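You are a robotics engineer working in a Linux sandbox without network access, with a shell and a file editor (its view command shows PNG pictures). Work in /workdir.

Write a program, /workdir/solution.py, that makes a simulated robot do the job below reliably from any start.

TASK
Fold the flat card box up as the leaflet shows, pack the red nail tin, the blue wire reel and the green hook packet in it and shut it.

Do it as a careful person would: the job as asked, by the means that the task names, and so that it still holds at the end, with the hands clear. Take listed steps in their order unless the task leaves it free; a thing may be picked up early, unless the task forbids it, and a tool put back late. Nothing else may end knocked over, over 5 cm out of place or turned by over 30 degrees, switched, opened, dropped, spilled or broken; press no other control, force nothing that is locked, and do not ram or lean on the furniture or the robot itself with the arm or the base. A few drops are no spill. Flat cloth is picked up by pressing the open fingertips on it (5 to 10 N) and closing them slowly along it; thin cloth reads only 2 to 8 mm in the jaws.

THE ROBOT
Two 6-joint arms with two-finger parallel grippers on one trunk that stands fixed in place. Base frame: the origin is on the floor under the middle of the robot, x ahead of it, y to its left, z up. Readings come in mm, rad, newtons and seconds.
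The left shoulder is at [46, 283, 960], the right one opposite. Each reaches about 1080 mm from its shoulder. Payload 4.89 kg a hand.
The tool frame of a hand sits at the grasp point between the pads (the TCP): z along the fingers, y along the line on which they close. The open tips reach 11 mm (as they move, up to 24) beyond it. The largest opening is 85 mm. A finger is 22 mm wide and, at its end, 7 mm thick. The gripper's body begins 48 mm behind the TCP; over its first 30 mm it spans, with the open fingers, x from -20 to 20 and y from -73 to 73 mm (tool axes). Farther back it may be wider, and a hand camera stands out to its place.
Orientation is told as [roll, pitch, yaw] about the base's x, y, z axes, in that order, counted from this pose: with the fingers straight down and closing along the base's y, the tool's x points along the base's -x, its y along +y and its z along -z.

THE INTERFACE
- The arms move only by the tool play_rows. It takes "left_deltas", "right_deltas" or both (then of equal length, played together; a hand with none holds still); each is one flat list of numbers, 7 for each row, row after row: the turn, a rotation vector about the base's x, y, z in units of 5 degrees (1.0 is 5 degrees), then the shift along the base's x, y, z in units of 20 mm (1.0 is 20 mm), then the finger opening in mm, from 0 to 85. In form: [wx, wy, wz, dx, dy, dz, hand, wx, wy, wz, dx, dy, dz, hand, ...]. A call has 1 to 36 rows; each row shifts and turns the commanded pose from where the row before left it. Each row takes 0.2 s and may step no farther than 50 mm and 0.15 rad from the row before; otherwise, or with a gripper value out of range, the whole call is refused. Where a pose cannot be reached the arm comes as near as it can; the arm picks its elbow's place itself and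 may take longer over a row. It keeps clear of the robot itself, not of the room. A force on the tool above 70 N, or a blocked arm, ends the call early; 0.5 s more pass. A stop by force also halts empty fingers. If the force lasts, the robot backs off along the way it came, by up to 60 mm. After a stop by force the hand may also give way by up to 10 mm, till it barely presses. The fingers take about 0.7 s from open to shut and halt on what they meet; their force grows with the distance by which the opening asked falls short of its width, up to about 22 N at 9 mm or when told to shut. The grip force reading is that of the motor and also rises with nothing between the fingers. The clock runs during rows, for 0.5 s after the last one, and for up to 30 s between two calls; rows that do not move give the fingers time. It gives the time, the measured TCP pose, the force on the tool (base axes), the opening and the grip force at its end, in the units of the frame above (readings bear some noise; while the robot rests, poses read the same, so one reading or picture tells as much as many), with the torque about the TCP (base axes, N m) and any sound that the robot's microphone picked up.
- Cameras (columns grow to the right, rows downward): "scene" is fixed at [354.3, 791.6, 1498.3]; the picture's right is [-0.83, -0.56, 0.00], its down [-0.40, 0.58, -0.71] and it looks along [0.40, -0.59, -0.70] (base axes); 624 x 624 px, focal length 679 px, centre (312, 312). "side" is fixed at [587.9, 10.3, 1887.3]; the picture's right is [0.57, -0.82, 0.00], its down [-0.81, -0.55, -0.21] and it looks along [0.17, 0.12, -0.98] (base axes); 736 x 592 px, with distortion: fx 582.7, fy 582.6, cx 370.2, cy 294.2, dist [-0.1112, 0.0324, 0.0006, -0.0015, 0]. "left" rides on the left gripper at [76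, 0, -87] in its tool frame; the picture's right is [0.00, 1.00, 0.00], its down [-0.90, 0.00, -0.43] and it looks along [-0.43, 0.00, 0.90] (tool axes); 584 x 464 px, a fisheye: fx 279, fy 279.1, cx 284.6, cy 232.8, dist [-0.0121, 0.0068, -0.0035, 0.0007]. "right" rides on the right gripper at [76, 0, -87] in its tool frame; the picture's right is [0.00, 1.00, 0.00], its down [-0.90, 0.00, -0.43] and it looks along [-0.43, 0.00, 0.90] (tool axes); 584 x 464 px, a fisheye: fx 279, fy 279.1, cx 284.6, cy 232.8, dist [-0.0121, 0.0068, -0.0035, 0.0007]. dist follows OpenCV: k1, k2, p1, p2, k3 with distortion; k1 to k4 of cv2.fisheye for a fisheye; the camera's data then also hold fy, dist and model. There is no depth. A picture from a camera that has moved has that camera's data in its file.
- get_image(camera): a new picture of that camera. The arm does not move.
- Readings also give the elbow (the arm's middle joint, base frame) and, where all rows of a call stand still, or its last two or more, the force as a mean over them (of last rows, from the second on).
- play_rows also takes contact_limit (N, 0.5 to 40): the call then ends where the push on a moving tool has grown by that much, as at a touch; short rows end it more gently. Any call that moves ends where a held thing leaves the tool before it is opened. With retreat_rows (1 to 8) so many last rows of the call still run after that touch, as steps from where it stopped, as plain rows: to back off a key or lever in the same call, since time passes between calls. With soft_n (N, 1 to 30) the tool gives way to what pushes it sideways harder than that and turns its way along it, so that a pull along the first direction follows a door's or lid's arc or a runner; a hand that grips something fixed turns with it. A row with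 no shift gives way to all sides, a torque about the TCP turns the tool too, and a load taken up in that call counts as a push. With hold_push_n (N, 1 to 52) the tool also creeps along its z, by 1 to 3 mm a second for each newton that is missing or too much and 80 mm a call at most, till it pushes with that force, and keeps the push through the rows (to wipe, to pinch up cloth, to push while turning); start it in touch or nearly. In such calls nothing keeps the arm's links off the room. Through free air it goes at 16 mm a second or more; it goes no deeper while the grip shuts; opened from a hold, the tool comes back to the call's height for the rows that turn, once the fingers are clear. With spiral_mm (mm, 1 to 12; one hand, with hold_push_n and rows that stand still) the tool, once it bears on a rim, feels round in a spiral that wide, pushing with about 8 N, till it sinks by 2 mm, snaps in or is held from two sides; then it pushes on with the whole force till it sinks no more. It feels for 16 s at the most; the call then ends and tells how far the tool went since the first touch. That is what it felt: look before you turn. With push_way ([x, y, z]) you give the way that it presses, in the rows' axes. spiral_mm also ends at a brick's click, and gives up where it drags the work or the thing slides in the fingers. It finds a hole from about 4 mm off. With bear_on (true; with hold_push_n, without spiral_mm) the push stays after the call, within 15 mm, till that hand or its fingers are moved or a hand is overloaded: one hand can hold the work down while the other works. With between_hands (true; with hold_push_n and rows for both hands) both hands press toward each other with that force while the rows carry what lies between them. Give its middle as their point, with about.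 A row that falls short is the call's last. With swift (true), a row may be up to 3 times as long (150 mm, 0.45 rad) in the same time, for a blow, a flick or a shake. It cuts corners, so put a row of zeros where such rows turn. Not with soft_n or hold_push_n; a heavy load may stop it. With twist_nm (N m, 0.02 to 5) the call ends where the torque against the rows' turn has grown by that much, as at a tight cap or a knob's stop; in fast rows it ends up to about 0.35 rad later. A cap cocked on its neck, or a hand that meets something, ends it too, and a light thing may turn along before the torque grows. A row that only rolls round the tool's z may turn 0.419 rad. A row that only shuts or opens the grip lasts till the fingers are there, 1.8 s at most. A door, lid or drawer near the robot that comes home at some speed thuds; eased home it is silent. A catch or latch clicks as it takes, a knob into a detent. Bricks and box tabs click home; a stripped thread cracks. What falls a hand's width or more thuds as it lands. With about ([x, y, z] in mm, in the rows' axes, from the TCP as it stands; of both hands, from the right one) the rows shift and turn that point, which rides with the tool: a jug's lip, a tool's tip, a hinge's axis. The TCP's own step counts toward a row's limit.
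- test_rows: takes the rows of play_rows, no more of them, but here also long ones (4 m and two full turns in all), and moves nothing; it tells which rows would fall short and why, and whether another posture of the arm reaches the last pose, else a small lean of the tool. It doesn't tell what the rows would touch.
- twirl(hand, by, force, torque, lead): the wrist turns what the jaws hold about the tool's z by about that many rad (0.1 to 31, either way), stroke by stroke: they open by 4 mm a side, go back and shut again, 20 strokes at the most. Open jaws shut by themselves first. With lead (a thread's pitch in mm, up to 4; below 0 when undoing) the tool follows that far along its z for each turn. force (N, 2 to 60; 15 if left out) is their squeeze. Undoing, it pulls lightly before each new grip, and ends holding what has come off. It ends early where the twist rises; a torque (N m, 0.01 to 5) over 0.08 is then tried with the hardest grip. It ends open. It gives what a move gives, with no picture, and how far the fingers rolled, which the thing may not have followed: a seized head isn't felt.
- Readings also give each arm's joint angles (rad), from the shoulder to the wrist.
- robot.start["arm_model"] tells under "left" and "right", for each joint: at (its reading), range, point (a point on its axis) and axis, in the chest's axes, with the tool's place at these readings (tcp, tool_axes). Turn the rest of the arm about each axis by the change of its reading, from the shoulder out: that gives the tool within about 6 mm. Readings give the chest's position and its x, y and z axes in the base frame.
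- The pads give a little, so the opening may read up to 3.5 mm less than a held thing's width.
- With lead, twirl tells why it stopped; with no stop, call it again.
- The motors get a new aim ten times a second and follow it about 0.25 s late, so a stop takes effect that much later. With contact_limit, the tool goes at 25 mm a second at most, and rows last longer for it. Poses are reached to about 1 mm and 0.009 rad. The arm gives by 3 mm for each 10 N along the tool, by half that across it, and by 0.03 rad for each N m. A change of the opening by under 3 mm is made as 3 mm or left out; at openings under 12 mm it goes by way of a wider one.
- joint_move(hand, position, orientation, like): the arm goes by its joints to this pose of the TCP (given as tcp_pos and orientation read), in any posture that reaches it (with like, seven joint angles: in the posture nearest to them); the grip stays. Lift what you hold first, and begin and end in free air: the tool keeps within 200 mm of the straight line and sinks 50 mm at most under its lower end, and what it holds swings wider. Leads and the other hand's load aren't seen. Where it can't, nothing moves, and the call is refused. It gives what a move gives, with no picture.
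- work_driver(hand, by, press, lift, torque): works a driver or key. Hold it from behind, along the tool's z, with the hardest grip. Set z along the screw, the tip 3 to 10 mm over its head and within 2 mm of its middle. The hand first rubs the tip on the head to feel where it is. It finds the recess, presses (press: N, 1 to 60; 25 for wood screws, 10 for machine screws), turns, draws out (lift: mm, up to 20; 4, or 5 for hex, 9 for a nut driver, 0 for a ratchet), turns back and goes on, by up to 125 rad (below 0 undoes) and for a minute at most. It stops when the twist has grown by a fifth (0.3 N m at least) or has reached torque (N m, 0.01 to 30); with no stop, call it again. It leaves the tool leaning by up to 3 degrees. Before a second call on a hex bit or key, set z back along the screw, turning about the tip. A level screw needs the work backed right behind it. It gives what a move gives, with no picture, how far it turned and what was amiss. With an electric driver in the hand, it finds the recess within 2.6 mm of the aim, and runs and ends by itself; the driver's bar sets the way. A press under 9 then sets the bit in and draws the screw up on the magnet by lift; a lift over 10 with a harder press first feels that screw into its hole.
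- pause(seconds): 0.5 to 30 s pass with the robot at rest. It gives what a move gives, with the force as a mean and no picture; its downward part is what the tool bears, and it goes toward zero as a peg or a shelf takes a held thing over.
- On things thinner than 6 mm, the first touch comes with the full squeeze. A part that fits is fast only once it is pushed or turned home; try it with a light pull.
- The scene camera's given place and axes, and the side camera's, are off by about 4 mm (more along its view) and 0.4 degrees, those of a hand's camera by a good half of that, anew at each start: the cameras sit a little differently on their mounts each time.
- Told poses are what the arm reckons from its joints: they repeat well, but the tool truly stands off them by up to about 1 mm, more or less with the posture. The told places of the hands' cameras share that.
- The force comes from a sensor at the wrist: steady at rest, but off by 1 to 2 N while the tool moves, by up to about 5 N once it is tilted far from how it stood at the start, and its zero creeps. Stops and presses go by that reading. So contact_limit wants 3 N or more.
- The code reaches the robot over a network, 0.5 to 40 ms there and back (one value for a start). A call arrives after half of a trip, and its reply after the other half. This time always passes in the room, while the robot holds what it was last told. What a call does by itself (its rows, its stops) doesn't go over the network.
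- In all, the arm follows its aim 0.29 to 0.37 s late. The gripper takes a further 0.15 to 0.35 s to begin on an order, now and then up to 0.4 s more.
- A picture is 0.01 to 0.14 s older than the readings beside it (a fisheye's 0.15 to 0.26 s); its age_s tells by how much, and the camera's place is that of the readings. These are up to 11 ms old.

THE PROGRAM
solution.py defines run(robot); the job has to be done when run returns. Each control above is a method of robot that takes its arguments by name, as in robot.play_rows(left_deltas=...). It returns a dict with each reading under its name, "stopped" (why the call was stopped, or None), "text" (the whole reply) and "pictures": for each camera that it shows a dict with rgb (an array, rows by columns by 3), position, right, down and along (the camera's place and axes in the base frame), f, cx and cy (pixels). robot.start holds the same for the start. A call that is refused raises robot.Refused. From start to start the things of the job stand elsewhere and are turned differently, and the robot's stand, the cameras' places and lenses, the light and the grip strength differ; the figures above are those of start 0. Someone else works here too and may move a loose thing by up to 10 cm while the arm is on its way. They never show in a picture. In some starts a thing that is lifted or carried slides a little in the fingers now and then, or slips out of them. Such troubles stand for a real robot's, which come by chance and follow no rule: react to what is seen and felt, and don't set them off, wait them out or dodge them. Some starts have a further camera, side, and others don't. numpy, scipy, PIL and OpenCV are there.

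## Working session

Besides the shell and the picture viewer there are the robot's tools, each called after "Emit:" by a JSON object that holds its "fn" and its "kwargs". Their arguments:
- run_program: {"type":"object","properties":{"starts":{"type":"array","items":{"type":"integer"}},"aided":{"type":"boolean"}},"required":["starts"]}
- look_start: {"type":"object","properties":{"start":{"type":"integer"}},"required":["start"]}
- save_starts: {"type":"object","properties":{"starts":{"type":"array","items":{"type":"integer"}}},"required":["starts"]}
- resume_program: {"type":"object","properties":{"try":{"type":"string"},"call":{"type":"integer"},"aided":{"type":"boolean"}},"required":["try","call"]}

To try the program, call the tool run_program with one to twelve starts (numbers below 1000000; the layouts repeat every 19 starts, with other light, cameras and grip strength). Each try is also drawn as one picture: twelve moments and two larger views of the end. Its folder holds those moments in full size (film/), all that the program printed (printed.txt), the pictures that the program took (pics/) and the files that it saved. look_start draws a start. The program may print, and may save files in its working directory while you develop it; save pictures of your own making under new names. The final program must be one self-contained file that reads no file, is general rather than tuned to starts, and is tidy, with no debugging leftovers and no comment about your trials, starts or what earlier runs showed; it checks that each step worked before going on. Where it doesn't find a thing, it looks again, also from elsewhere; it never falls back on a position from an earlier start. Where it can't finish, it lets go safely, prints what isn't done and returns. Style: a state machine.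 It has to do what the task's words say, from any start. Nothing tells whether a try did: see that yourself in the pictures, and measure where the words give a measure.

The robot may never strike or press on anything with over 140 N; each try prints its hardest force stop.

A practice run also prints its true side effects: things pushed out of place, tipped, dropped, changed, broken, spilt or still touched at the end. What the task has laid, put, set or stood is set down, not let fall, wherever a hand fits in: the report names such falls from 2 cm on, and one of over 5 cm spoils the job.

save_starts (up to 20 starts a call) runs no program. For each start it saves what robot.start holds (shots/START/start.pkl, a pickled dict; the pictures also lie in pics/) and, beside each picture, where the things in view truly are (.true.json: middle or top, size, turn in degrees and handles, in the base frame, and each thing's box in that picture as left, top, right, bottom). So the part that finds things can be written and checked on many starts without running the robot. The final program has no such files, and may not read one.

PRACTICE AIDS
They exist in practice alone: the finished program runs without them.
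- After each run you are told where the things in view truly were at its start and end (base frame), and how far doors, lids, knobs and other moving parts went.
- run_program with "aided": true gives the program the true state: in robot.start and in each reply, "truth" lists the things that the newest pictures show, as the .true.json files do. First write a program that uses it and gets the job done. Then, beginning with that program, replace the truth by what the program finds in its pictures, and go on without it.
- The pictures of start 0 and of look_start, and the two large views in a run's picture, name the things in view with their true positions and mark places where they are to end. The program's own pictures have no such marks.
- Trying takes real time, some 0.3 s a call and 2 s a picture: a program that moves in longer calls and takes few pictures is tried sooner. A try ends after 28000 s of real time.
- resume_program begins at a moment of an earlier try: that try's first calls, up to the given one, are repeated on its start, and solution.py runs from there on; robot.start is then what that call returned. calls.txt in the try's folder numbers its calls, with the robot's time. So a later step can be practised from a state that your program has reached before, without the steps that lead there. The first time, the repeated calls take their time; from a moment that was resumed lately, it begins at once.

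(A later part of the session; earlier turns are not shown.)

View /tmp/leaf.png

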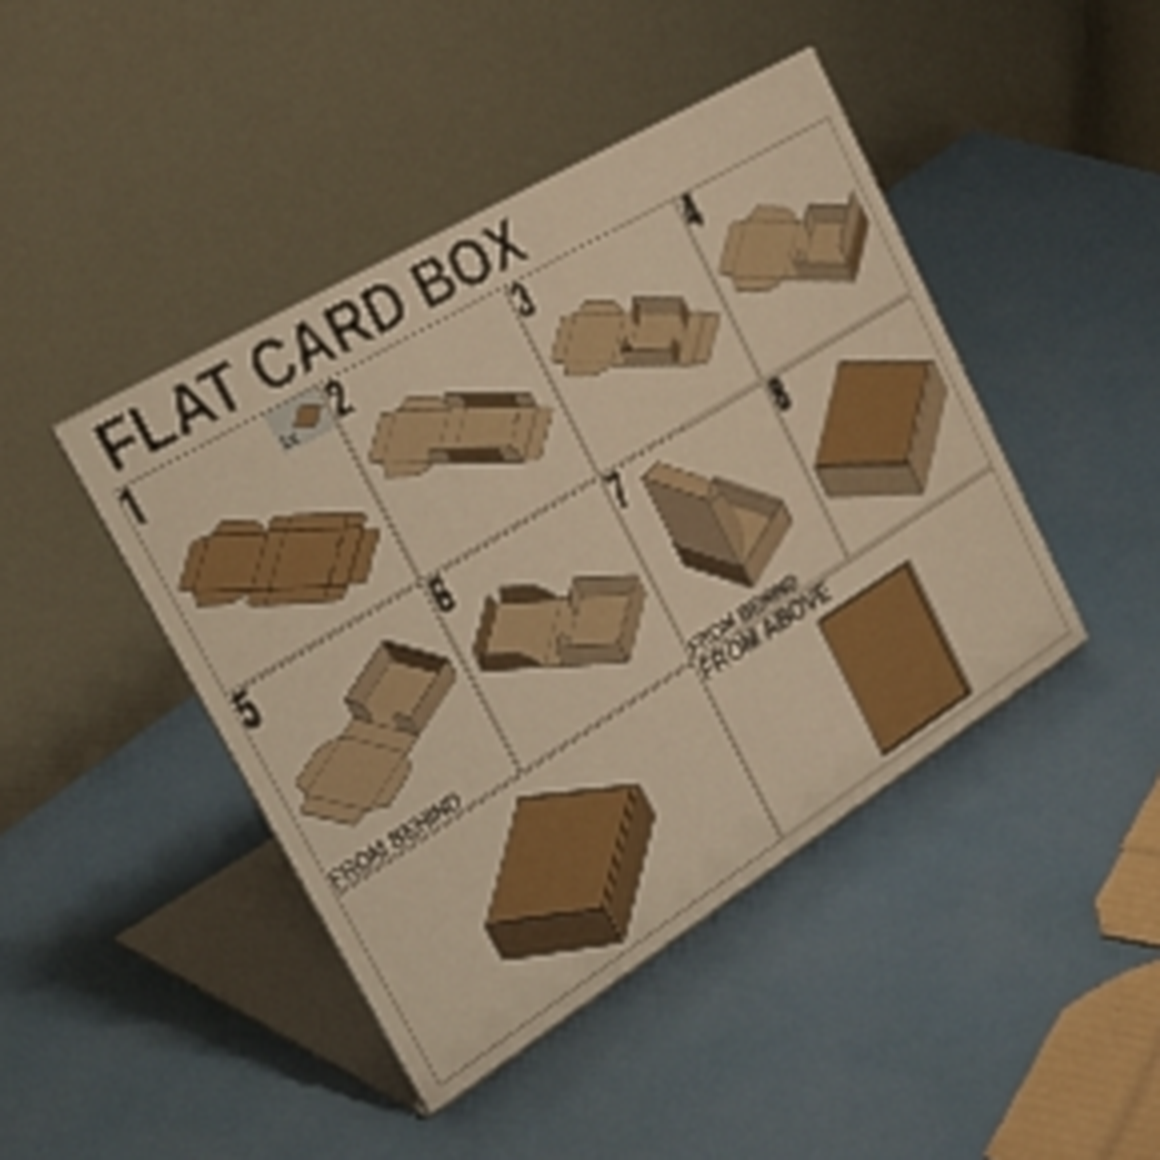

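```bash
mkdir -p /workdir/dev; cd /workdir; cat > dev/base0.py <<'E'
import numpy as np, cv2, time, os, json, pickle
from scipy.spatial.transform import Rotation as Rot
R0=np.diag([-1.,1.,-1.])
def rpy2R(o): return Rot.from_euler('xyz',o).as_matrix()@R0
def R2rpy(R): return Rot.from_matrix(R@R0.T).as_euler('xyz')
def rot(ax,deg):
    a=np.array({'x':(1,0,0),'y':(0,1,0),'z':(0,0,1)}[ax] if isinstance(ax,str) else ax,float)
    return Rot.from_rotvec(a/np.linalg.norm(a)*np.radians(deg)).as_matrix()
class Bot:
    def __init__(s,robot):
        s.r=robot; s.last=robot.start; s.cmd={}; s.grip={}
        for h in('left','right'):
            s.sync(h); s.grip[h]=float(np.clip(s.last[h+'_width'],0,85))
    def pose(s,h): return np.array(s.last[h+'_tcp_pos'],float),rpy2R(s.last[h+'_orientation'])
    def sync(s,h): s.cmd[h]=s.pose(h)
    def move(s,step=40,turn=0.13,n=None,hold=0,**k):
        tg={h:k.pop(h) for h in('left','right') if h in k}
        N=n or 1
        for h,(p,R,g) in tg.items():
            p0,R0_=s.cmd[h]
            N=max(N,int(np.ceil(np.linalg.norm(np.array(p)-p0)/step)),int(np.ceil(Rot.from_matrix(R@R0_.T).magnitude()/turn)))
        rows={}
        for h,(p,R,g) in tg.items():
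            p0,R0_=s.cmd[h]
            w=Rot.from_matrix(R@R0_.T).as_rotvec()/N/np.radians(5); d=(np.array(p)-p0)/N/20
            rows[h]=[[*w,*d,g]]*N+[[0]*6+[g]]*hold
        N+=hold
        for i in range(0,N,36):
            s.last=s.r.play_rows(**{h+'_deltas':[float(x) for r in rows[h][i:i+36] for x in r] for h in rows},**k)
            if s.last['stopped']: break
        for h,(p,R,g) in tg.items():
            s.cmd[h]=(np.array(p,float),R); s.grip[h]=g
            if s.last['stopped']: s.sync(h)
        return s.last
E
cat > dev/e1.py <<'E'
def run(robot):
    print(os.getcwd(), os.listdir('.'), os.path.exists('/workdir/dev'))
    print([a for a in dir(robot) if not a.startswith('_')])
    b=Bot(robot)
    print(robot.start.get('truth'))
    t=time.time()
    r=b.move(right=([600,-350,1050],R0,85),left=([1000,30,1050],rot('y',-35)@R0,85))
    print(r['text'],r.keys(),list(r['pictures']),time.time()-t)
    t=time.time()
    r=robot.get_image(camera='left'); print(r['text'],r.keys(),time.time()-t)
    for y in(-90,150):
        b.move(left=([1040,y,1020],rot('y',-35)@R0,85)); robot.get_image(camera='left')
    for x,y in((811,-80),(811,60),(811,200),(811,340),(720,-60),(720,180),(720,320)):
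        b.move(left=([x+40,y,850],rot('y',15)@R0,85)); robot.get_image(camera='left')
    r=b.move(left=([811,60,850],R0,0),hold=5); robot.get_image(camera='left'); robot.get_image(camera='scene')
    print(r['text'])
    r=b.move(left=([811,60,780],R0,0)); print(r['text'])
    r=b.move(left=([811,60,740],R0,0),contact_limit=4,step=4); print(r['text'])
    r=robot.pause(seconds=1); print(r['text'])
    robot.get_image(camera='left'); robot.get_image(camera='scene')
E
cat dev/base0.py dev/e1.py > solution.py
```

```text
(no output)
```

Emit:
{"fn": "run_program", "kwargs": {"starts": [0], "aided": true}}

```text
start 0: the program ran to its end; ended at 28 s after 28 calls; force stops 0; side effects: none; picture: runs/002_start0/film.png
truly, at the start (base frame, mm): flat card box middle [811.0, 52.0, 741.0], turned -5.0 degrees; red nail tin middle [706.0, -254.0, 751.0], turned 38.0 degrees; flat card box inside top [811.0, 54.0, 743.0], turned -5.0 degrees; blue wire reel middle [879.0, -369.0, 751.0], turned 43.0 degrees; green hook packet middle [712.0, 582.0, 751.0], turned -136.0 degrees; flat card box left back ear middle [693.0, 180.0, 741.0], turned to 0.0 degrees (shut 90.0, open 0.0); flat card box left lid wing middle [713.0, 296.0, 741.0], turned to 0.0 degrees (shut 90.0, open 0.0); flat card box left front ear middle [674.0, -55.0, 741.0], turned to -0.0 degrees (shut 90.0, open 0.0); flat card box left side middle [683.0, 62.0, 741.0], turned to 0.0 degrees (shut 90.0, open 0.0); flat card box back wall middle [821.0, 170.0, 741.0], turned to -0.0 degrees (shut 90.0, open 0.0); flat card box lid middle [830.0, 283.0, 741.0], turned to 0.0 degrees (shut 90.0, open 0.0); flat card box inner wall middle [797.0, -125.0, 741.0], turned to -0.0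 degrees (shut 90.0, open 0.0); flat card box wall top middle [799.0, -96.0, 741.0], turned to -0.0 degrees (shut 90.0, open 0.0); flat card box front wall middle [802.0, -66.0, 741.0], turned to -0.0 degrees (shut 90.0, open 0.0); flat card box lid flap middle [838.0, 391.0, 741.0], turned to 0.0 degrees (shut 90.0, open 0.0)
truly, at the end (base frame, mm): flat card box middle [811.0, 52.0, 741.0], turned -5.0 degrees; red nail tin middle [706.0, -254.0, 751.0], turned 38.0 degrees; flat card box inside top [811.0, 54.0, 743.0], turned -5.0 degrees; blue wire reel middle [879.0, -369.0, 751.0], turned 43.0 degrees; green hook packet middle [712.0, 582.0, 751.0], turned -136.0 degrees; flat card box left back ear middle [693.0, 180.0, 741.0], turned to 0.0 degrees (shut 90.0, open 0.0); flat card box back wall middle [821.0, 170.0, 741.0], turned to -0.0 degrees (shut 90.0, open 0.0); flat card box left lid wing middle [713.0, 296.0, 741.0], turned to 0.0 degrees (shut 90.0, open 0.0); flat card box lid middle [830.0, 283.0, 741.0], turned to 0.0 degrees (shut 90.0, open 0.0); flat card box left side middle [683.0, 62.0, 741.0], turned to 0.0 degrees (shut 90.0, open 0.0); flat card box right back ear middle [948.0, 159.0, 741.0], turned to 0.0 degrees (shut 90.0, open 0.0); flat card box right lid wing middle [947.0, 277.0, 741.0], turned to 0.0 degrees (shut 90.0, open 0.0); flat card box lid flap middle [838.0, 391.0, 741.0], turned to 0.0 degrees (shut 90.0, open 0.0); flat card box right side middle [939.0, 42.0, 741.0], turned to 0.0 degrees (shut 90.0, open 0.0); flat card box left front ear middle [674.0, -55.0, 741.0], turned to -0.0 degrees (shut 90.0, open 0.0); flat card box front wall middle [802.0, -66.0, 741.0], turned to -0.0 degrees (shut 90.0, open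 0.0)
truly, parts that move: flat card box left back ear turns from 90 (shut) to 0 (open) degrees: 0 at the start, 0 to 0 on the way, 0 at the end; flat card box left lid wing turns from 90 (shut) to 0 (open) degrees: 0 at the start, 0 to 0 on the way, 0 at the end; flat card box left front ear turns from 90 (shut) to 0 (open) degrees: -0 at the start, -0 to -0 on the way, -0 at the end; flat card box left side turns from 90 (shut) to 0 (open) degrees: 0 at the start, 0 to 0 on the way, 0 at the end; flat card box back wall turns from 90 (shut) to 0 (open) degrees: -0 at the start, -0 to -0 on the way, -0 at the end; flat card box lid turns from 90 (shut) to 0 (open) degrees: 0 at the start, 0 to 0 on the way, 0 at the end; flat card box inner wall turns from 90 (shut) to 0 (open) degrees: -0 at the start, -0 to -0 on the way, -0 at the end; flat card box wall top turns from 90 (shut) to 0 (open) degrees: -0 at the start, -0 to -0 on the way, -0 at the end
, 0.108, 0.0, 1.695, 1.805, 1.569, -0.119]
right_elbow: [107.0, -419.1, 1382.0]
left joints allow a turn about the tool's z of: [3.142, -2.793]
chest position: [-0.2, -0.3, 959.9]
chest axes: [[1.0, 0.0, 0.0], [0.0, 1.0, 0.0], [0.0, 0.0, 1.0]]
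time_s: 23.7
left_tcp_pos: [753.7, 186.4, 809.9]
left_orientation: [-0.004, 0.019, 0.004]
left_ft_force: [0.2, 0.3, -0.3]
left_torque: [-0.03, 0.03, 0.01]
left_width: 0.0
left_grasp_force: 17.7
left_joint angles: [0.138, 0.766, 0.0, 1.379, 2.126, 1.564, 0.141]
left_elbow: [351.0, 372.0, 1266.0]
right_tcp_pos: [599.9, -350.0, 1049.9]
right_orientation: [0.002, 0.0, 0.0]
right_ft_force: [-0.4, 0.4, 0.1]
right_torque: [-0.04, -0.06, 0.0]
right_width: 85.3
right_grasp_force: 0.0
right_joint angles: [-0.12, 0.108, 0.0, 1.695, 1.805, 1.569, -0.119]
right_elbow: [106.9, -419.0, 1383.0]
left joints allow a turn about the tool's z of: [3.142, -2.793]
chest position: [-0.2, -0.3, 959.9]
chest axes: [[1.0, 0.0, 0.0], [0.0, 1.0, 0.0], [0.0, 0.0, 1.0]]
time_s: 26.4
left_tcp_pos: [753.7, 186.2, 769.5]
left_orientation: [-0.004, 0.019, 0.004]
left_ft_force: [-0.2, -0.2, 0.4]
left_torque: [0.03, -0.02, 0.01]
left_width: 0.0
left_grasp_force: 17.6
left_joint angles: [0.138, 0.82, 0.0, 1.396, 2.199, 1.564, 0.141]
left_elbow: [367.1, 370.3, 1249.9]
right_tcp_pos: [599.9, -349.9, 1049.9]
right_orientation: [0.002, 0.0, 0.0]
right_ft_force: [-0.4, 0.7, 0.2]
right_torque: [-0.09, -0.06, 0.0]
right_width: 85.3
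right_grasp_force: 0.0
right_joint angles: [-0.12, 0.108, 0.0, 1.695, 1.805, 1.569, -0.119]
right_elbow: [107.0, -419.1, 1382.0]
left joints allow a turn about the tool's z of: [3.142, -2.793]
chest position: [-0.2, -0.3, 959.9]
chest axes: [[1.0, 0.0, 0.0], [0.0, 1.0, 0.0], [0.0, 0.0, 1.0]]
time_s: 27.9
left_tcp_pos: [753.8, 186.2, 770.0]
left_orientation: [-0.004, 0.019, 0.004]
left_ft_force: [0.1, -0.3, 0.4]
left_mean force: [0.0, -0.2, 0.41]
left_torque: [0.05, 0.04, 0.0]
left_width: 0.0
left_grasp_force: 17.6
left_joint angles: [0.138, 0.82, 0.0, 1.398, 2.199, 1.564, 0.141]
left_elbow: [367.1, 370.3, 1249.9]
right_tcp_pos: [599.9, -349.9, 1049.9]
right_orientation: [0.002, 0.0, 0.0]
right_ft_force: [-0.1, 0.5, 0.1]
right_mean force: [-0.12, 0.44, 0.15]
right_torque: [-0.06, -0.03, 0.0]
right_width: 85.3
right_grasp_force: 0.2
right_joint angles: [-0.12, 0.108, 0.0, 1.695, 1.805, 1.569, -0.119]
right_elbow: [107.0, -419.1, 1382.0]
chest position: [-0.2, -0.3, 959.9]
chest axes: [[1.0, 0.0, 0.0], [0.0, 1.0, 0.0], [0.0, 0.0, 1.0]]
```

```bash
cd /workdir/runs/002_start0; ls -R . | head -80; head -c 1500 printed.txt; echo; grep -v -E '^(left|right|chest|time)' printed.txt | cut -c1-600 | tail -n +4; cat calls.txt | cut -c1-200
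```

```text
.:
calls.txt
film
film.png
pics
printed.txt
solution.py

./film:
00_0s.png
01_6s.png
02_6s.png
03_12s.png
04_18s.png
05_18s.png
06_23s.png
07_23s.png
08_28s.png
09_28s.png
10_28s.png
11_28s.png

./pics:
000_left.json
000_left.png
000_right.json
000_right.png
000_scene.json
000_scene.png
000_side.json
000_side.png
002_left.json
002_left.png
004_left.json
004_left.png
007_left.json
007_left.png
009_left.json
009_left.png
011_left.json
011_left.png
014_left.json
014_left.png
016_left.json
016_left.png
018_left.json
018_left.png
021_left.json
021_left.png
023_left.json
023_left.png
025_left.json
025_left.png
026_scene.json
026_scene.png
031_left.json
031_left.png
032_scene.json
032_scene.png
/workdir/runs/002_start0 ['.link', 'solution.py', 'printed.txt', 'pics'] True
['Refused', 'start']
[{'name': 'flat card box', 'centre': [811.0, 52.0, 741.0], 'size': [203.0, 183.0, 3.0], 'yaw': -5.0, 'tilt': 0, 'foot_top_z': [740.0, 743.0]}, {'name': 'red nail tin', 'centre': [706.0, -254.0, 751.0], 'size': [51.0, 51.0, 22.0], 'yaw': 38.0, 'tilt': 0, 'foot_top_z': [740.0, 762.0]}, {'name': 'flat card box inside', 'top': [811.0, 54.0, 743.0], 'size': [176.0, 146.0], 'yaw': -5.0}, {'name': 'blue wire reel', 'centre': [879.0, -369.0, 751.0], 'size': [52.0, 52.0, 22.0], 'yaw': 43.0, 'tilt': 0, 'foot_top_z': [740.0, 762.0]}, {'name': 'green hook packet', 'centre': [712.0, 582.0, 751.0], 'size': [75.0, 48.0, 22.0], 'yaw': -136.0, 'tilt': 0, 'foot_top_z': [740.0, 762.0]}, {'name': 'flat card box left back ear', 'centre': [693.0, 180.0, 741.0], 'handles': [[705.0, 201.0, 741.0]], 'moves': 'turns', 'axis': [1.0, -0.08, 0.0], 'pivot': [690.0, 150.0, 741.0], 'now': 0.0, 'shut_open': [90.0, 0.0]}, {'name': 'flat card box left lid wing', 'centre': [713.0, 296.0, 741.0], 'handles': [[697.0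, 309.0, 741.0]], 'moves': 'turns', 'axis': [0.08, 1.0, 0.0], 'pivot': [733.0, 290.0, 741.0], 'now': 0.0, 'shut_open': [90.0, 0.0]}, {'name': 'flat card box left front ear', 'centre': [674.0, -55.0, 741.0], 'handles': [[683.0, -78.0, 741.0]], 'moves': 'turns', 'axis': [-1.0, 0.08, 0.0], 'pivot': [676.0, -25.0, 741.0], 'now': -0.0, 'shut_open': [90.0, 0.0]}, {'name': 'flat card box left side', 'centre': [6
taken dict_keys(['stopped', 'text', 'taken', 'truth', 'pictures']) 0.8188283443450928
1 3.1 s play_rows
2 3.1 s get_image
3 4.0 s play_rows
4 4.0 s get_image
5 6.0 s play_rows
6 6.0 s get_image
7 8.5 s play_rows
8 8.5 s get_image
9 10.0 s play_rows
10 10.0 s get_image
11 11.5 s play_rows
12 11.5 s get_image
13 13.1 s play_rows
14 13.1 s get_image
15 16.0 s play_rows
16 16.0 s get_image
17 17.9 s play_rows
18 17.9 s get_image
19 19.4 s play_rows
20 19.4 s get_image
21 22.6 s play_rows
22 22.6 s get_image
23 22.6 s get_image
24 23.7 s play_rows
25 26.4 s play_rows
26 27.9 s pause
27 27.9 s get_image
28 27.9 s get_image
```

View /workdir/runs/002_start0/film.png

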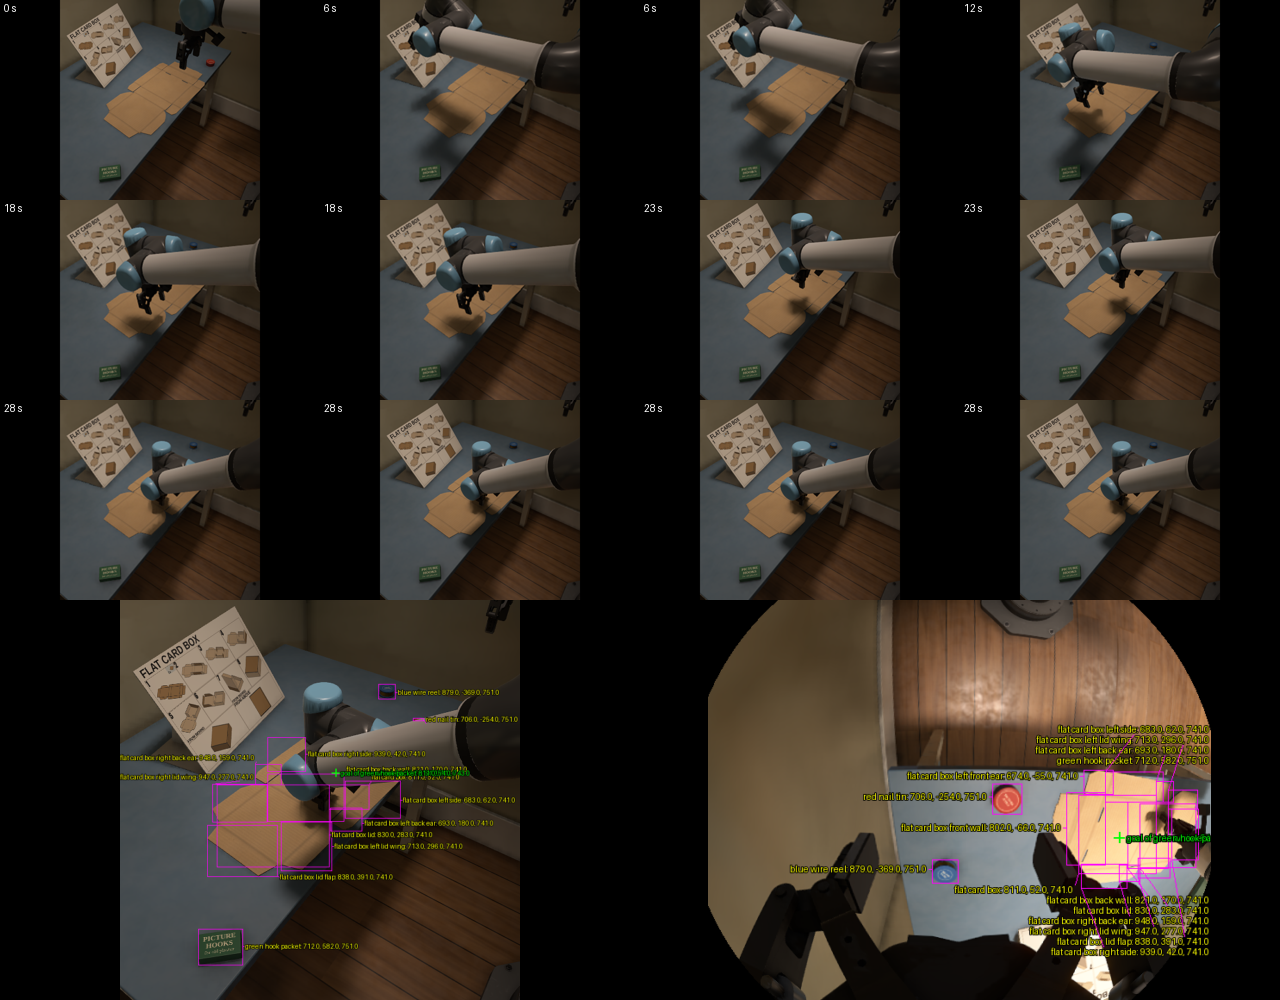

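```bash
cd /workdir/runs/002_start0; sed -n 4,50p printed.txt | cut -c1-400 | grep -v -E '^right'; for f in pics/*_left.json; do echo $f $(cut -c1-40 $f); done; python3 -c "
from PIL import Image
im=Image.new('RGB',(584*3,464*2))
for i,n in enumerate(['002','004','007','009','011','025']):
    im.paste(Image.open(f'pics/{n}_left.png').rotate(180),(584*(i%3),464*(i//3)))
im.save('/tmp/a.png')"
```

```text
time_s: 3.1
left_tcp_pos: [982.7, 39.0, 1050.8]
left_orientation: [-0.004, -0.587, 0.005]
left_ft_force: [1.0, 0.4, 0.2]
left_torque: [-0.05, 0.12, -0.05]
left_width: 85.3
left_grasp_force: 0.1
left_joint angles: [0.297, 1.264, 0.0, 0.021, 1.85, 1.731, 0.253]
left_elbow: [445.8, 295.2, 1088.0]
left hand out of reach, approached as far as the arm can: row 11 (row 11: joint 3 at its end (1 is at the shoulder); short by 20.0 mm and 0.017 rad)
left joints allow a turn about the tool's z of: [3.142, -2.793]
chest position: [-0.2, -0.3, 959.9]
chest axes: [[1.0, -0.0001, 0.0], [0.0001, 1.0, 0.0], [0.0, 0.0, 1.0]] dict_keys(['stopped', 'text', 'time_s', 'left_tcp_pos', 'left_orientation', 'left_ft_force', 'left_torque', 'left_width', 'left_grasp_force', 'left_joint angles', 'left_elbow', 'left hand out of reach, approached as far as the arm can', 'right_tcp_pos', 'right_orientation', 'right_ft_force', 'right_torque', 'right_width', 'righ
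taken dict_keys(['stopped', 'text', 'taken', 'truth', 'pictures']) 0.8188283443450928
time_s: 22.6
left_tcp_pos: [753.6, 186.3, 879.9]
left_orientation: [-0.004, 0.019, 0.004]
left_ft_force: [-0.2, 0.0, 0.0]
left_mean force: [0.0, -0.52, -0.02]
left_torque: [-0.02, -0.03, 0.01]
left_width: 0.0
left_grasp_force: 17.7
left_joint angles: [0.138, 0.682, 0.0, 1.325, 1.99, 1.564, 0.141]
left_elbow: [325.0, 376.0, 1290.0]
left joints allow a turn about the tool's z of: [3.142, -2.793]
chest position: [-0.2, -0.3, 959.9]
chest axes: [[1.0, 0.0, 0.0], [0.0, 1.0, 0.0], [0.0, 0.0, 1.0]]
time_s: 23.7
left_tcp_pos: [753.7, 186.4, 809.9]
pics/000_left.json {"position": [541.6, 228.2, 1169.0], "ri
pics/002_left.json {"position": [872.4, 38.8, 1081.6], "rig
pics/004_left.json {"position": [872.7, 37.1, 1080.1], "rig
pics/007_left.json {"position": [871.8, 277.4, 1080.7], "ri
pics/009_left.json {"position": [745.9, 46.3, 984.4], "righ
pics/011_left.json {"position": [746.4, 187.2, 985.0], "rig
pics/014_left.json {"position": [746.1, 326.8, 984.3], "rig
pics/016_left.json {"position": [746.4, 467.1, 984.8], "rig
pics/018_left.json {"position": [654.8, 65.4, 984.3], "righ
pics/021_left.json {"position": [654.9, 306.8, 985.0], "rig
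pics/023_left.json {"position": [655.0, 446.4, 985.4], "rig
pics/025_left.json {"position": [680.3, 186.7, 968.2], "rig
pics/031_left.json {"position": [680.3, 186.7, 858.7], "rig
```

View /tmp/a.png

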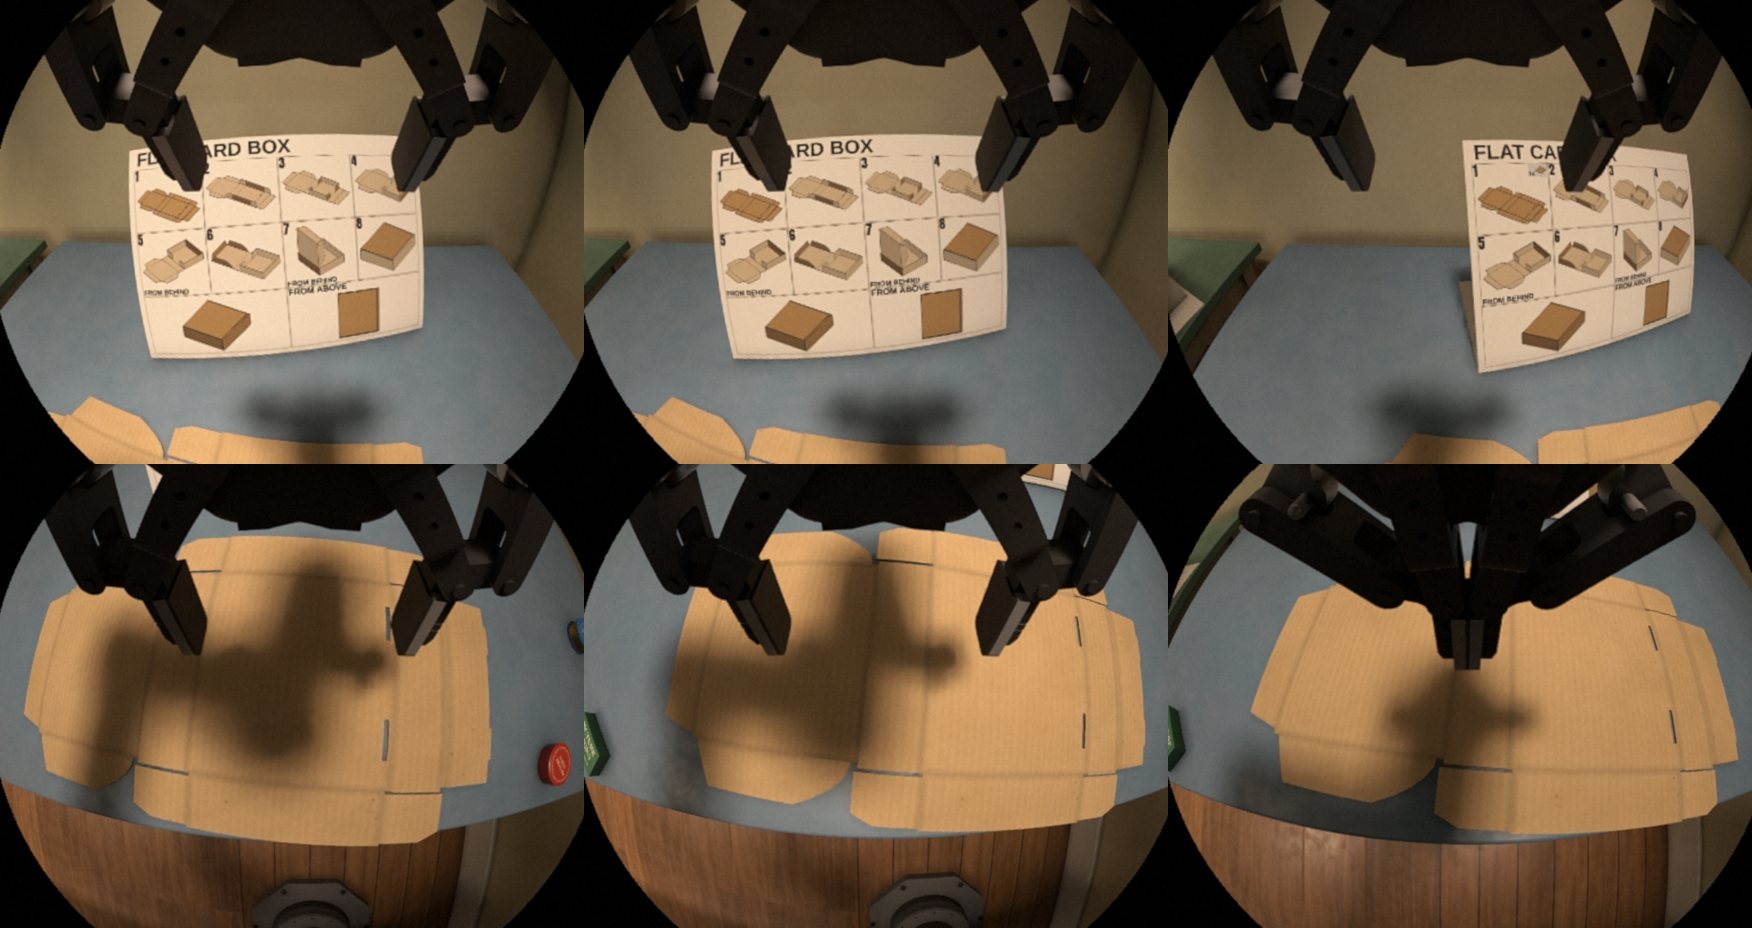

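```bash
cd /workdir; cat > dev/vis.py <<'E'
import numpy as np, cv2, json
from PIL import Image
def loadpic(path):
    d=json.load(open(path.replace('.png','.json'))); d['rgb']=np.array(Image.open(path).convert('RGB')); return d
def project(c,P):
    P=np.asarray(P,float); d=P-np.array(c['position'])
    x=d@np.array(c['right']); y=d@np.array(c['down']); z=d@np.array(c['along'])
    fy=c.get('fy',c['f'])
    if c.get('model')=='fisheye':
        r=np.hypot(x,y)+1e-9; t=np.arctan2(r,z); k=c['dist']; t2=t*t
        s=t*(1+t2*(k[0]+t2*(k[1]+t2*(k[2]+t2*k[3]))))/r
        a,b=x*s,y*s
    else:
        z=np.maximum(z,1e-3); a,b=x/z,y/z
        if 'dist' in c:
            k1,k2,p1,p2,k3=c['dist']; r2=a*a+b*b; g=1+r2*(k1+r2*(k2+r2*k3))
            a,b=a*g+2*p1*a*b+p2*(r2+2*a*a),b*g+p1*(r2+2*b*b)+2*p2*a*b
    return np.stack([c['f']*a+c['cx'],fy*b+c['cy']],-1)
def ortho(c,o,eu,ev,ur,vr,s):
    U,V=np.meshgrid(np.arange(ur[0],ur[1],1/s),np.arange(vr[0],vr[1],1/s))
    P=np.array(o)+U[...,None]*np.array(eu)+V[...,None]*np.array(ev)
    uv=project(c,P).astype(np.float32)
    return cv2.remap(c['rgb'],uv[...,0],uv[...,1],cv2.INTER_CUBIC)
E
cat > /tmp/o.py <<'E'
import sys; sys.path.insert(0,'/workdir/dev')
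from vis import *
a=np.radians(-4.8); eu=np.array([np.cos(a),np.sin(a),0]); ev=np.array([-np.sin(a),np.cos(a),0])
ims=[]
for n,vr in(('018',(-220,100)),('023',(80,400))):
    c=loadpic(f'/workdir/runs/002_start0/pics/{n}_left.png')
    im=ortho(c,[811,52,743],ev,eu,vr,(-180,180),3)
    for v in range(-220,400,20):
        if vr[0]<=v<vr[1]:
            x=(v-vr[0])*3; cv2.line(im,(x,0),(x,12),(255,255,255)); cv2.putText(im,str(v),(x-10,25),0,0.4,(255,255,255))
    for u in range(-180,180,20):
        y=(u+180)*3; cv2.line(im,(0,y),(12,y),(255,255,255)); cv2.putText(im,str(u),(14,y+4),0,0.4,(255,255,255))
    ims.append(im)
Image.fromarray(np.hstack(ims)).save('/tmp/a.png')
E
python3 /tmp/o.py; python3 - <<'E'
import json,glob,numpy as np
from collections import defaultdict
D=defaultdict(list)
for s in range(19):
    T={}
    for f in glob.glob(f'/workdir/shots/{s}/pics/*.true.json'):
        for t in json.load(open(f))['things']: T[t['name']]=t
    b=T['flat card box']; c=np.array(b['centre']); 
    ys=[np.arctan2(*( (np.array(t['centre'])-c)[[1,0]]))-np.pi/2 for n,t in T.items() if n.endswith(' lid flap') or n.endswith(' lid')]
    a=np.mean(ys) if ys else np.radians(b['yaw'])
    R=np.array([[np.cos(a),np.sin(a),0],[-np.sin(a),np.cos(a),0],[0,0,1]])
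    for n,t in T.items():
        if 'pivot' in t: D[n].append(np.r_[R@(t['centre']-c),R@(t['pivot']-c),R@(t.get('handles',[t['centre']])[0]-c)])
for n,v in sorted(D.items()): print(n,len(v),np.round(np.mean(v,0),1)[[0,1,3,4,6,7]])
E
```

```text
flat card box back wall 18 [ 1.000e-01  1.183e+02 -0.000e+00  9.170e+01  1.000e-01  1.183e+02]
flat card box front wall 12 [-0.000e+00 -1.183e+02  1.000e-01 -9.150e+01 -0.000e+00 -1.183e+02]
flat card box inner wall 17 [-1.000e-01 -1.775e+02 -0.000e+00 -1.513e+02 -0.000e+00 -1.957e+02]
flat card box left back ear 17 [-128.   117.6 -128.8   88.4 -117.6  140.2]
flat card box left front ear 18 [-128.2 -117.5 -128.8  -88.2 -117.5 -140.1]
flat card box left lid wing 18 [-117.8  234.8  -97.1  231.2 -134.   247.2]
flat card box left side 17 [-1.284e+02 -1.000e-01 -1.016e+02  0.000e+00 -1.284e+02 -1.000e-01]
flat card box lid 18 [ 0.000e+00  2.313e+02 -1.000e-01  1.446e+02  0.000e+00  2.313e+02]
flat card box lid flap 18 [-0.000e+00  3.397e+02 -1.000e-01  3.176e+02  0.000e+00  3.546e+02]
flat card box right back ear 7 [128.  117.4 128.7  88.1 123.5 140. ]
flat card box right front ear 4 [ 128.  -117.5  128.7  -88.2  123.9 -140.3]
flat card box right lid wing 14 [117.8 234.6  97.  231.3 133.8 247.1]
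flat card box right side 3 [ 1.279e+02 -1.000e-01  1.014e+02 -1.000e-01  1.279e+02 -1.000e-01]
flat card box wall top 18 [-1.000e-01 -1.482e+02 -0.000e+00 -1.448e+02 -1.000e-01 -1.482e+02]
```

View /tmp/a.png

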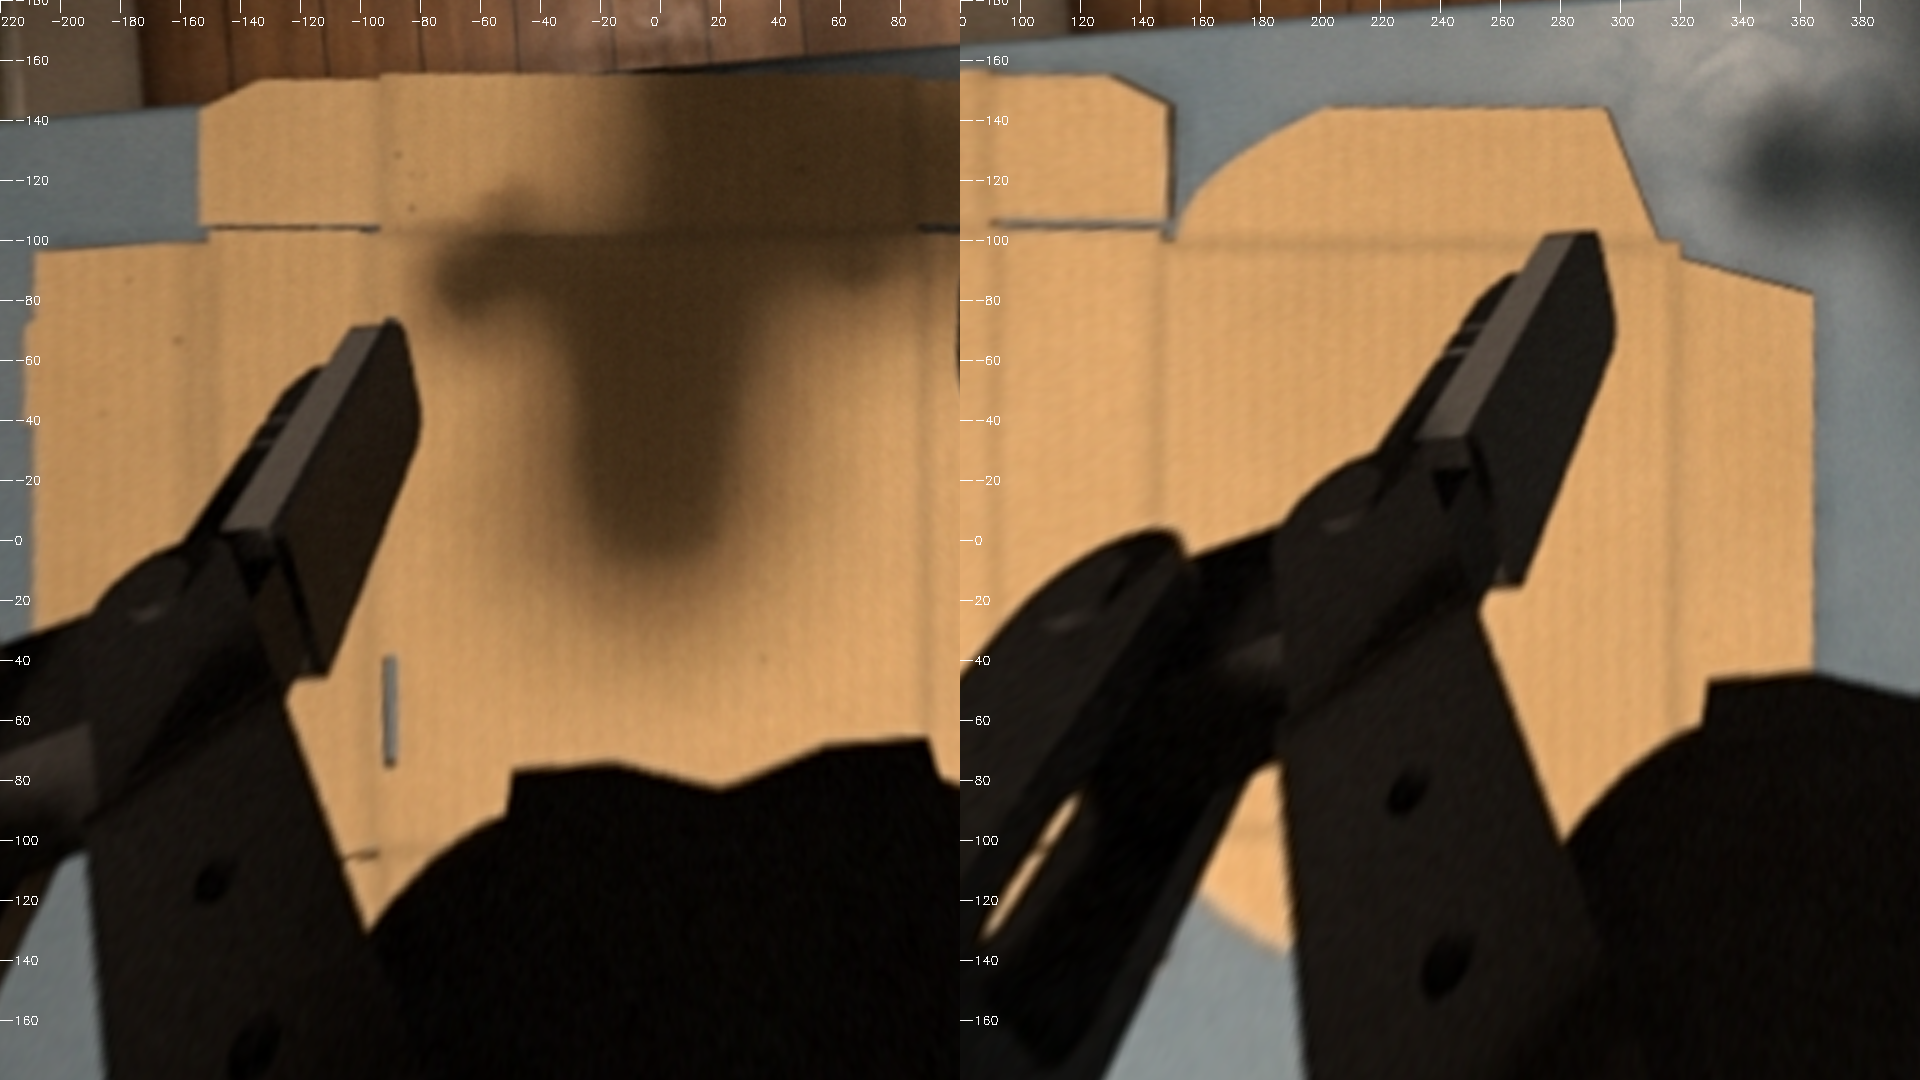

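```bash
cd /workdir; cat > dev/kin.py <<'E'
import numpy as np, pickle
from scipy.spatial.transform import Rotation as Rot
R0=np.diag([-1.,1.,-1.])
def rot(ax,deg):
    a=np.array({'x':(1,0,0),'y':(0,1,0),'z':(0,0,1)}[ax] if isinstance(ax,str) else ax,float)
    a=a/np.linalg.norm(a); t=np.radians(deg)
    K=np.array([[0,-a[2],a[1]],[a[2],0,-a[0]],[-a[1],a[0],0]])
    return np.eye(3)+np.sin(t)*K+(1-np.cos(t))*K@K
ST=pickle.load(open('/workdir/shots/0/start.pkl','rb'))
J=[0,1,3,4,5,6]
class Kin:
    def __init__(s,h):
        m=ST['arm_model'][h]; c=np.array([0,0,960.])
        s.q0=np.array(m['at'])[J]; s.P=np.array(m['point'])[J]+c; s.A=np.array(m['axis'])[J]; s.A/=np.linalg.norm(s.A,axis=1)[:,None]
        s.t=np.array(m['tcp'])+c; s.R=np.array(m['tool_axes']).T; s.rng=np.array(m['range'])[J]
    def fk(s,q):
        R=np.eye(3); t=np.zeros(3); P=[];A=[]
        for i in range(6):
            P.append(R@s.P[i]+t); A.append(R@s.A[i])
            Ri=rot(s.A[i],np.degrees(q[i]-s.q0[i])); t=t+R@(s.P[i]-Ri@s.P[i]); R=R@Ri
        return R@s.t+t,R@s.R,np.array(P),np.array(A)
    def ik(s,p,R,q=None,it=60):
        q=s.q0.copy() if q is None else q.copy()
        for _ in range(it):
            t,Rc,P,A=s.fk(q)
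            e=np.r_[(p-t)/300,Rot.from_matrix(R@Rc.T).as_rotvec()]
            if np.linalg.norm(e)<1e-4: break
            Jm=np.vstack([np.cross(A,t-P).T/300,A.T])
            dq=Jm.T@np.linalg.solve(Jm@Jm.T+1e-4*np.eye(6),e)
            q=np.clip(q+dq/max(1,np.abs(dq).max()/0.3),s.rng[:,0],s.rng[:,1])
        return q,np.linalg.norm(e)
K={h:Kin(h) for h in('left','right')}
E
cat > /tmp/r.py <<'E'
import sys; sys.path.insert(0,'/workdir/dev')
from kin import *
k=K['left']
for name,R in (('vertical',R0),('fwd20',rot('y',-20)@R0),('fwd45',rot('y',-45)@R0),('back15',rot('y',15)@R0),('toward -y 30',rot('x',-30)@R0),('toward -y 60',rot('x',-60)@R0),('toward +y 30',rot('x',30)@R0)):
    out=[]
    for y in(-300,-200,-100,0,100,200,300,400,500,600):
        q=None;best=0
        for x in range(500,1200,10):
            q,e=k.ik(np.array([x,y,745.])-24*R[:,2],R,q)
            if e>1e-3 or q[2]<0.25: break
            best=x
        out.append(best)
    print(name,R[:,2].round(2),out)
E
python3 /tmp/r.py
```

```text
vertical [ 0.  0. -1.] [630, 730, 810, 870, 920, 950, 970, 970, 970, 960]
fwd20 [ 0.34  0.   -0.94] [710, 820, 900, 960, 1000, 1030, 1050, 1060, 1060, 1040]
fwd45 [ 0.71  0.   -0.71] [780, 890, 970, 1030, 1070, 1100, 1120, 1130, 1130, 1110]
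back15 [-0.26  0.   -0.97] [550, 660, 740, 800, 840, 870, 890, 900, 900, 880]
toward -y 30 [ 0.   -0.5  -0.87] [760, 830, 890, 930, 960, 970, 970, 970, 950, 920]
toward -y 60 [ 0.   -0.87 -0.5 ] [800, 870, 920, 950, 970, 970, 960, 930, 900, 850]
toward +y 30 [ 0.    0.5  -0.87] [0, 570, 690, 780, 850, 900, 940, 960, 970, 970]
```

```bash
cd /workdir; cat > dev/lib.py <<'E'
import numpy as np, cv2, time, os, json, pickle
from scipy.spatial.transform import Rotation as Rot
np.set_printoptions(precision=1,suppress=True,linewidth=160)
R0=np.diag([-1.,1.,-1.])
TABLE=740.
def rpy2R(o): return Rot.from_euler('xyz',o).as_matrix()@R0
def R2rpy(R): return Rot.from_matrix(R@R0.T).as_euler('xyz')
def rot(ax,deg):
    a=np.array({'x':(1,0,0),'y':(0,1,0),'z':(0,0,1)}[ax] if isinstance(ax,str) else ax,float)
    return Rot.from_rotvec(a/np.linalg.norm(a)*np.radians(deg)).as_matrix()
def V(*a): return np.array(a,float)
def tiplen(w): return 11+np.sqrt(57.5**2-(37-(85.3-w)/2)**2)-44
class Bot:
    def __init__(s,robot):
        s.r=robot; s.last=robot.start; s.cmd={}; s.grip={}; s.T={}; s.nc=0
        s.log=open('log.txt','w')
        if 'left_tcp_pos' not in s.last: s.last=robot.pause(seconds=0.5); s.nc+=1
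        for h in('left','right'):
            s.sync(h); s.grip[h]=float(np.clip(s.last[h+'_width'],0,85))
            if s.grip[h]<1: s.grip[h]=0.
    def say(s,*a): print(f'[{s.nc}]',*a,file=s.log,flush=True)
    def pose(s,h): return np.array(s.last[h+'_tcp_pos'],float),rpy2R(s.last[h+'_orientation'])
    def tip(s,h):
        p,R=s.pose(h); return p+R[:,2]*tiplen(s.last[h+'_width'])
    def force(s,h): return np.array(s.last.get(h+'_mean force',s.last[h+'_ft_force']))
    def sync(s,h): s.cmd[h]=s.pose(h)
    def notes(s):
        return [l for l in s.last['text'].split('\n') if not any(k in l for k in('_tcp_pos','_orient','_force','_torque','_width','_joint','_elbow','chest','time_s','joints allow','_mean'))]
    def call(s,name,**k):
        s.last=getattr(s.r,name)(**k); s.nc+=1
        n=s.notes()
        if n or s.last['stopped']: s.say('   note',s.last['stopped'],n)
        return s.last
    def look(s,*cams,show=True):
        for c in cams or ('side',):
            r=s.r.get_image(camera=c); s.nc+=1
            s.pic=r['pictures'][c]
        s.T={t['name'].replace('flat card box ',''):t for t in r.get('truth',[])}
        if show:
            b=s.T.get('flat card box')
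            s.say('   T',b and (b['centre'],b['yaw'],b['tilt']),{n:t['now'] for n,t in sorted(s.T.items()) if abs(t.get('now',0))>0.5})
        return s.pic
    def path(s,step=40,turn=0.13,hold=0,**k):
        """left/right: list of (tip position, R, opening); lists of equal length are played together."""
        tg={h:k.pop(h) for h in('left','right') if h in k}
        tg={h:(v if isinstance(v,list) else [v]) for h,v in tg.items()}
        cur={h:(s.cmd[h][0]+s.cmd[h][1][:,2]*tiplen(s.grip[h]),s.cmd[h][1],s.grip[h]) for h in tg}
        prev={h:s.cmd[h] for h in tg}; rows={h:[] for h in tg}
        for i in range(max(map(len,tg.values()))):
            nx={h:tg[h][min(i,len(tg[h])-1)] for h in tg}
            N=1
            for h,(p,R,g) in nx.items():
                N=max(N,int(np.ceil(np.linalg.norm(V(*p)-cur[h][0])/step-1e-6)),int(np.ceil(Rot.from_matrix(R@cur[h][1].T).magnitude()/turn-1e-6)))
            for h,(p,R,g) in nx.items():
                p0,Ra,g0=cur[h]; w=Rot.from_matrix(R@Ra.T).as_rotvec()
                for j in range(1,N+1):
                    f=j/N; Rj=Rot.from_rotvec(w*f).as_matrix()@Ra; gj=g0+(g-g0)*f
                    pj=p0+(V(*p)-p0)*f-Rj[:,2]*tiplen(gj)
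                    rows[h].append([*(w/N/np.radians(5)),*((pj-prev[h][0])/20),g]); prev[h]=(pj,Rj)
                cur[h]=(V(*p),R,g)
        for h in tg: rows[h]+=[[0]*6+[cur[h][2]]]*hold
        N=len(rows[h]); bad=False
        for i in range(0,N,36):
            s.call('play_rows',**{h+'_deltas':[float(x) for r in rows[h][i:i+36] for x in r] for h in rows},**k)
            bad=s.last['stopped'] or 'out of reach' in s.last['text']
            if bad: break
        for h in tg:
            s.cmd[h]=prev[h]; s.grip[h]=cur[h][2]
            if bad or 'hold_push_n' in k or 'soft_n' in k: s.sync(h)
        return s.last
    def st(s,h,F=None,tag=''):
        p=s.tip(h); f=s.force(h)
        if F is not None: p=F.inv(p); f=F.R.T@f
        s.say(tag,h,'tip',p,'F',f,'w',s.last[h+'_width'],'t',s.last['time_s'])
class Frame:
    def __init__(s,x,y,yaw): s.o=V(x,y,TABLE); s.yaw=yaw; s.R=rot('z',yaw)
    def __call__(s,u,v,z): return s.o+s.R@V(u,v,z)
    def inv(s,p): return s.R.T@(p-s.o)
E
cat > dev/e2.py <<'E'
def run(robot):
    b=Bot(robot); F=Frame(811,52,-4.8)
    RR=F.R@rot('x',25)@rot('y',-10)@R0; RL=F.R@rot('x',-10)@R0
    b.path(right=(F(20,-50,60),RR,0),left=(F(-180,50,60),RL,0),hold=2)
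    b.path(right=(F(20,-50,15),RR,0),left=(F(-120,50,15),RL,0))
    b.st('right',F);b.st('left',F)
    b.path(right=(F(20,-50,-5),RR,0),contact_limit=5,step=2); b.st('right',F,'touch')
    b.call('pause',seconds=.5); b.st('right',F)
    b.path(left=(F(-120,50,-5),RL,0),contact_limit=3,step=2); b.st('left',F,'touch')
    b.call('pause',seconds=.5); b.st('left',F)
    b.path(right=(b.tip('right'),RR,0),hold=5,hold_push_n=15,push_way=[0,0,-1],bear_on=True); b.st('right',F,'bear')
    RL=F.R@R0
    b.path(left=[(F(-120,50,15),RL,0),(F(-175,50,15),RL,0),(F(-175,50,1),RL,0)],step=10); b.st('left',F); b.st('right',F)
    b.path(left=(F(-155,50,1),RL,0),contact_limit=3,step=1); b.st('left',F,'edge')
    b.call('pause',seconds=.5); b.st('left',F); b.look('left')
    b.path(left=(b.tip('left')+V(0,0,16),RL,0),step=1.5,hold_push_n=4,push_way=list(F.R[:,0])); b.st('left',F,'lift'); b.st('right',F)
    b.look('left')
    for ang,wp in((45,[(-101.5-37-12,18)]),(75,[(-101.5-14-12,25)]),(90,[(-114,30)]),(110,[(-114,30),(-102,35)]),(130,[(-114,30),(-102,35),(-86,31)]),(150,[(-114,30),(-102,35),(-86,31),(-76,22)])):
        b.path(left=[(F(u,50,z),RL,0) for u,z in wp],step=4,hold=3); b.st('left',F,f'at {ang}'); b.look('left')
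        b.path(left=[(F(u,50,z),RL,0) for u,z in wp[::-1]]+[(F(-175,50,12),RL,0)],step=8,hold=3); b.st('left',F,'off'); b.look('left')
    b.call('pause',seconds=10); b.look('left')
    b.call('pause',seconds=30); b.look('left','scene')
E
cat dev/lib.py dev/e2.py > solution.py
```

```text
(no output)
```

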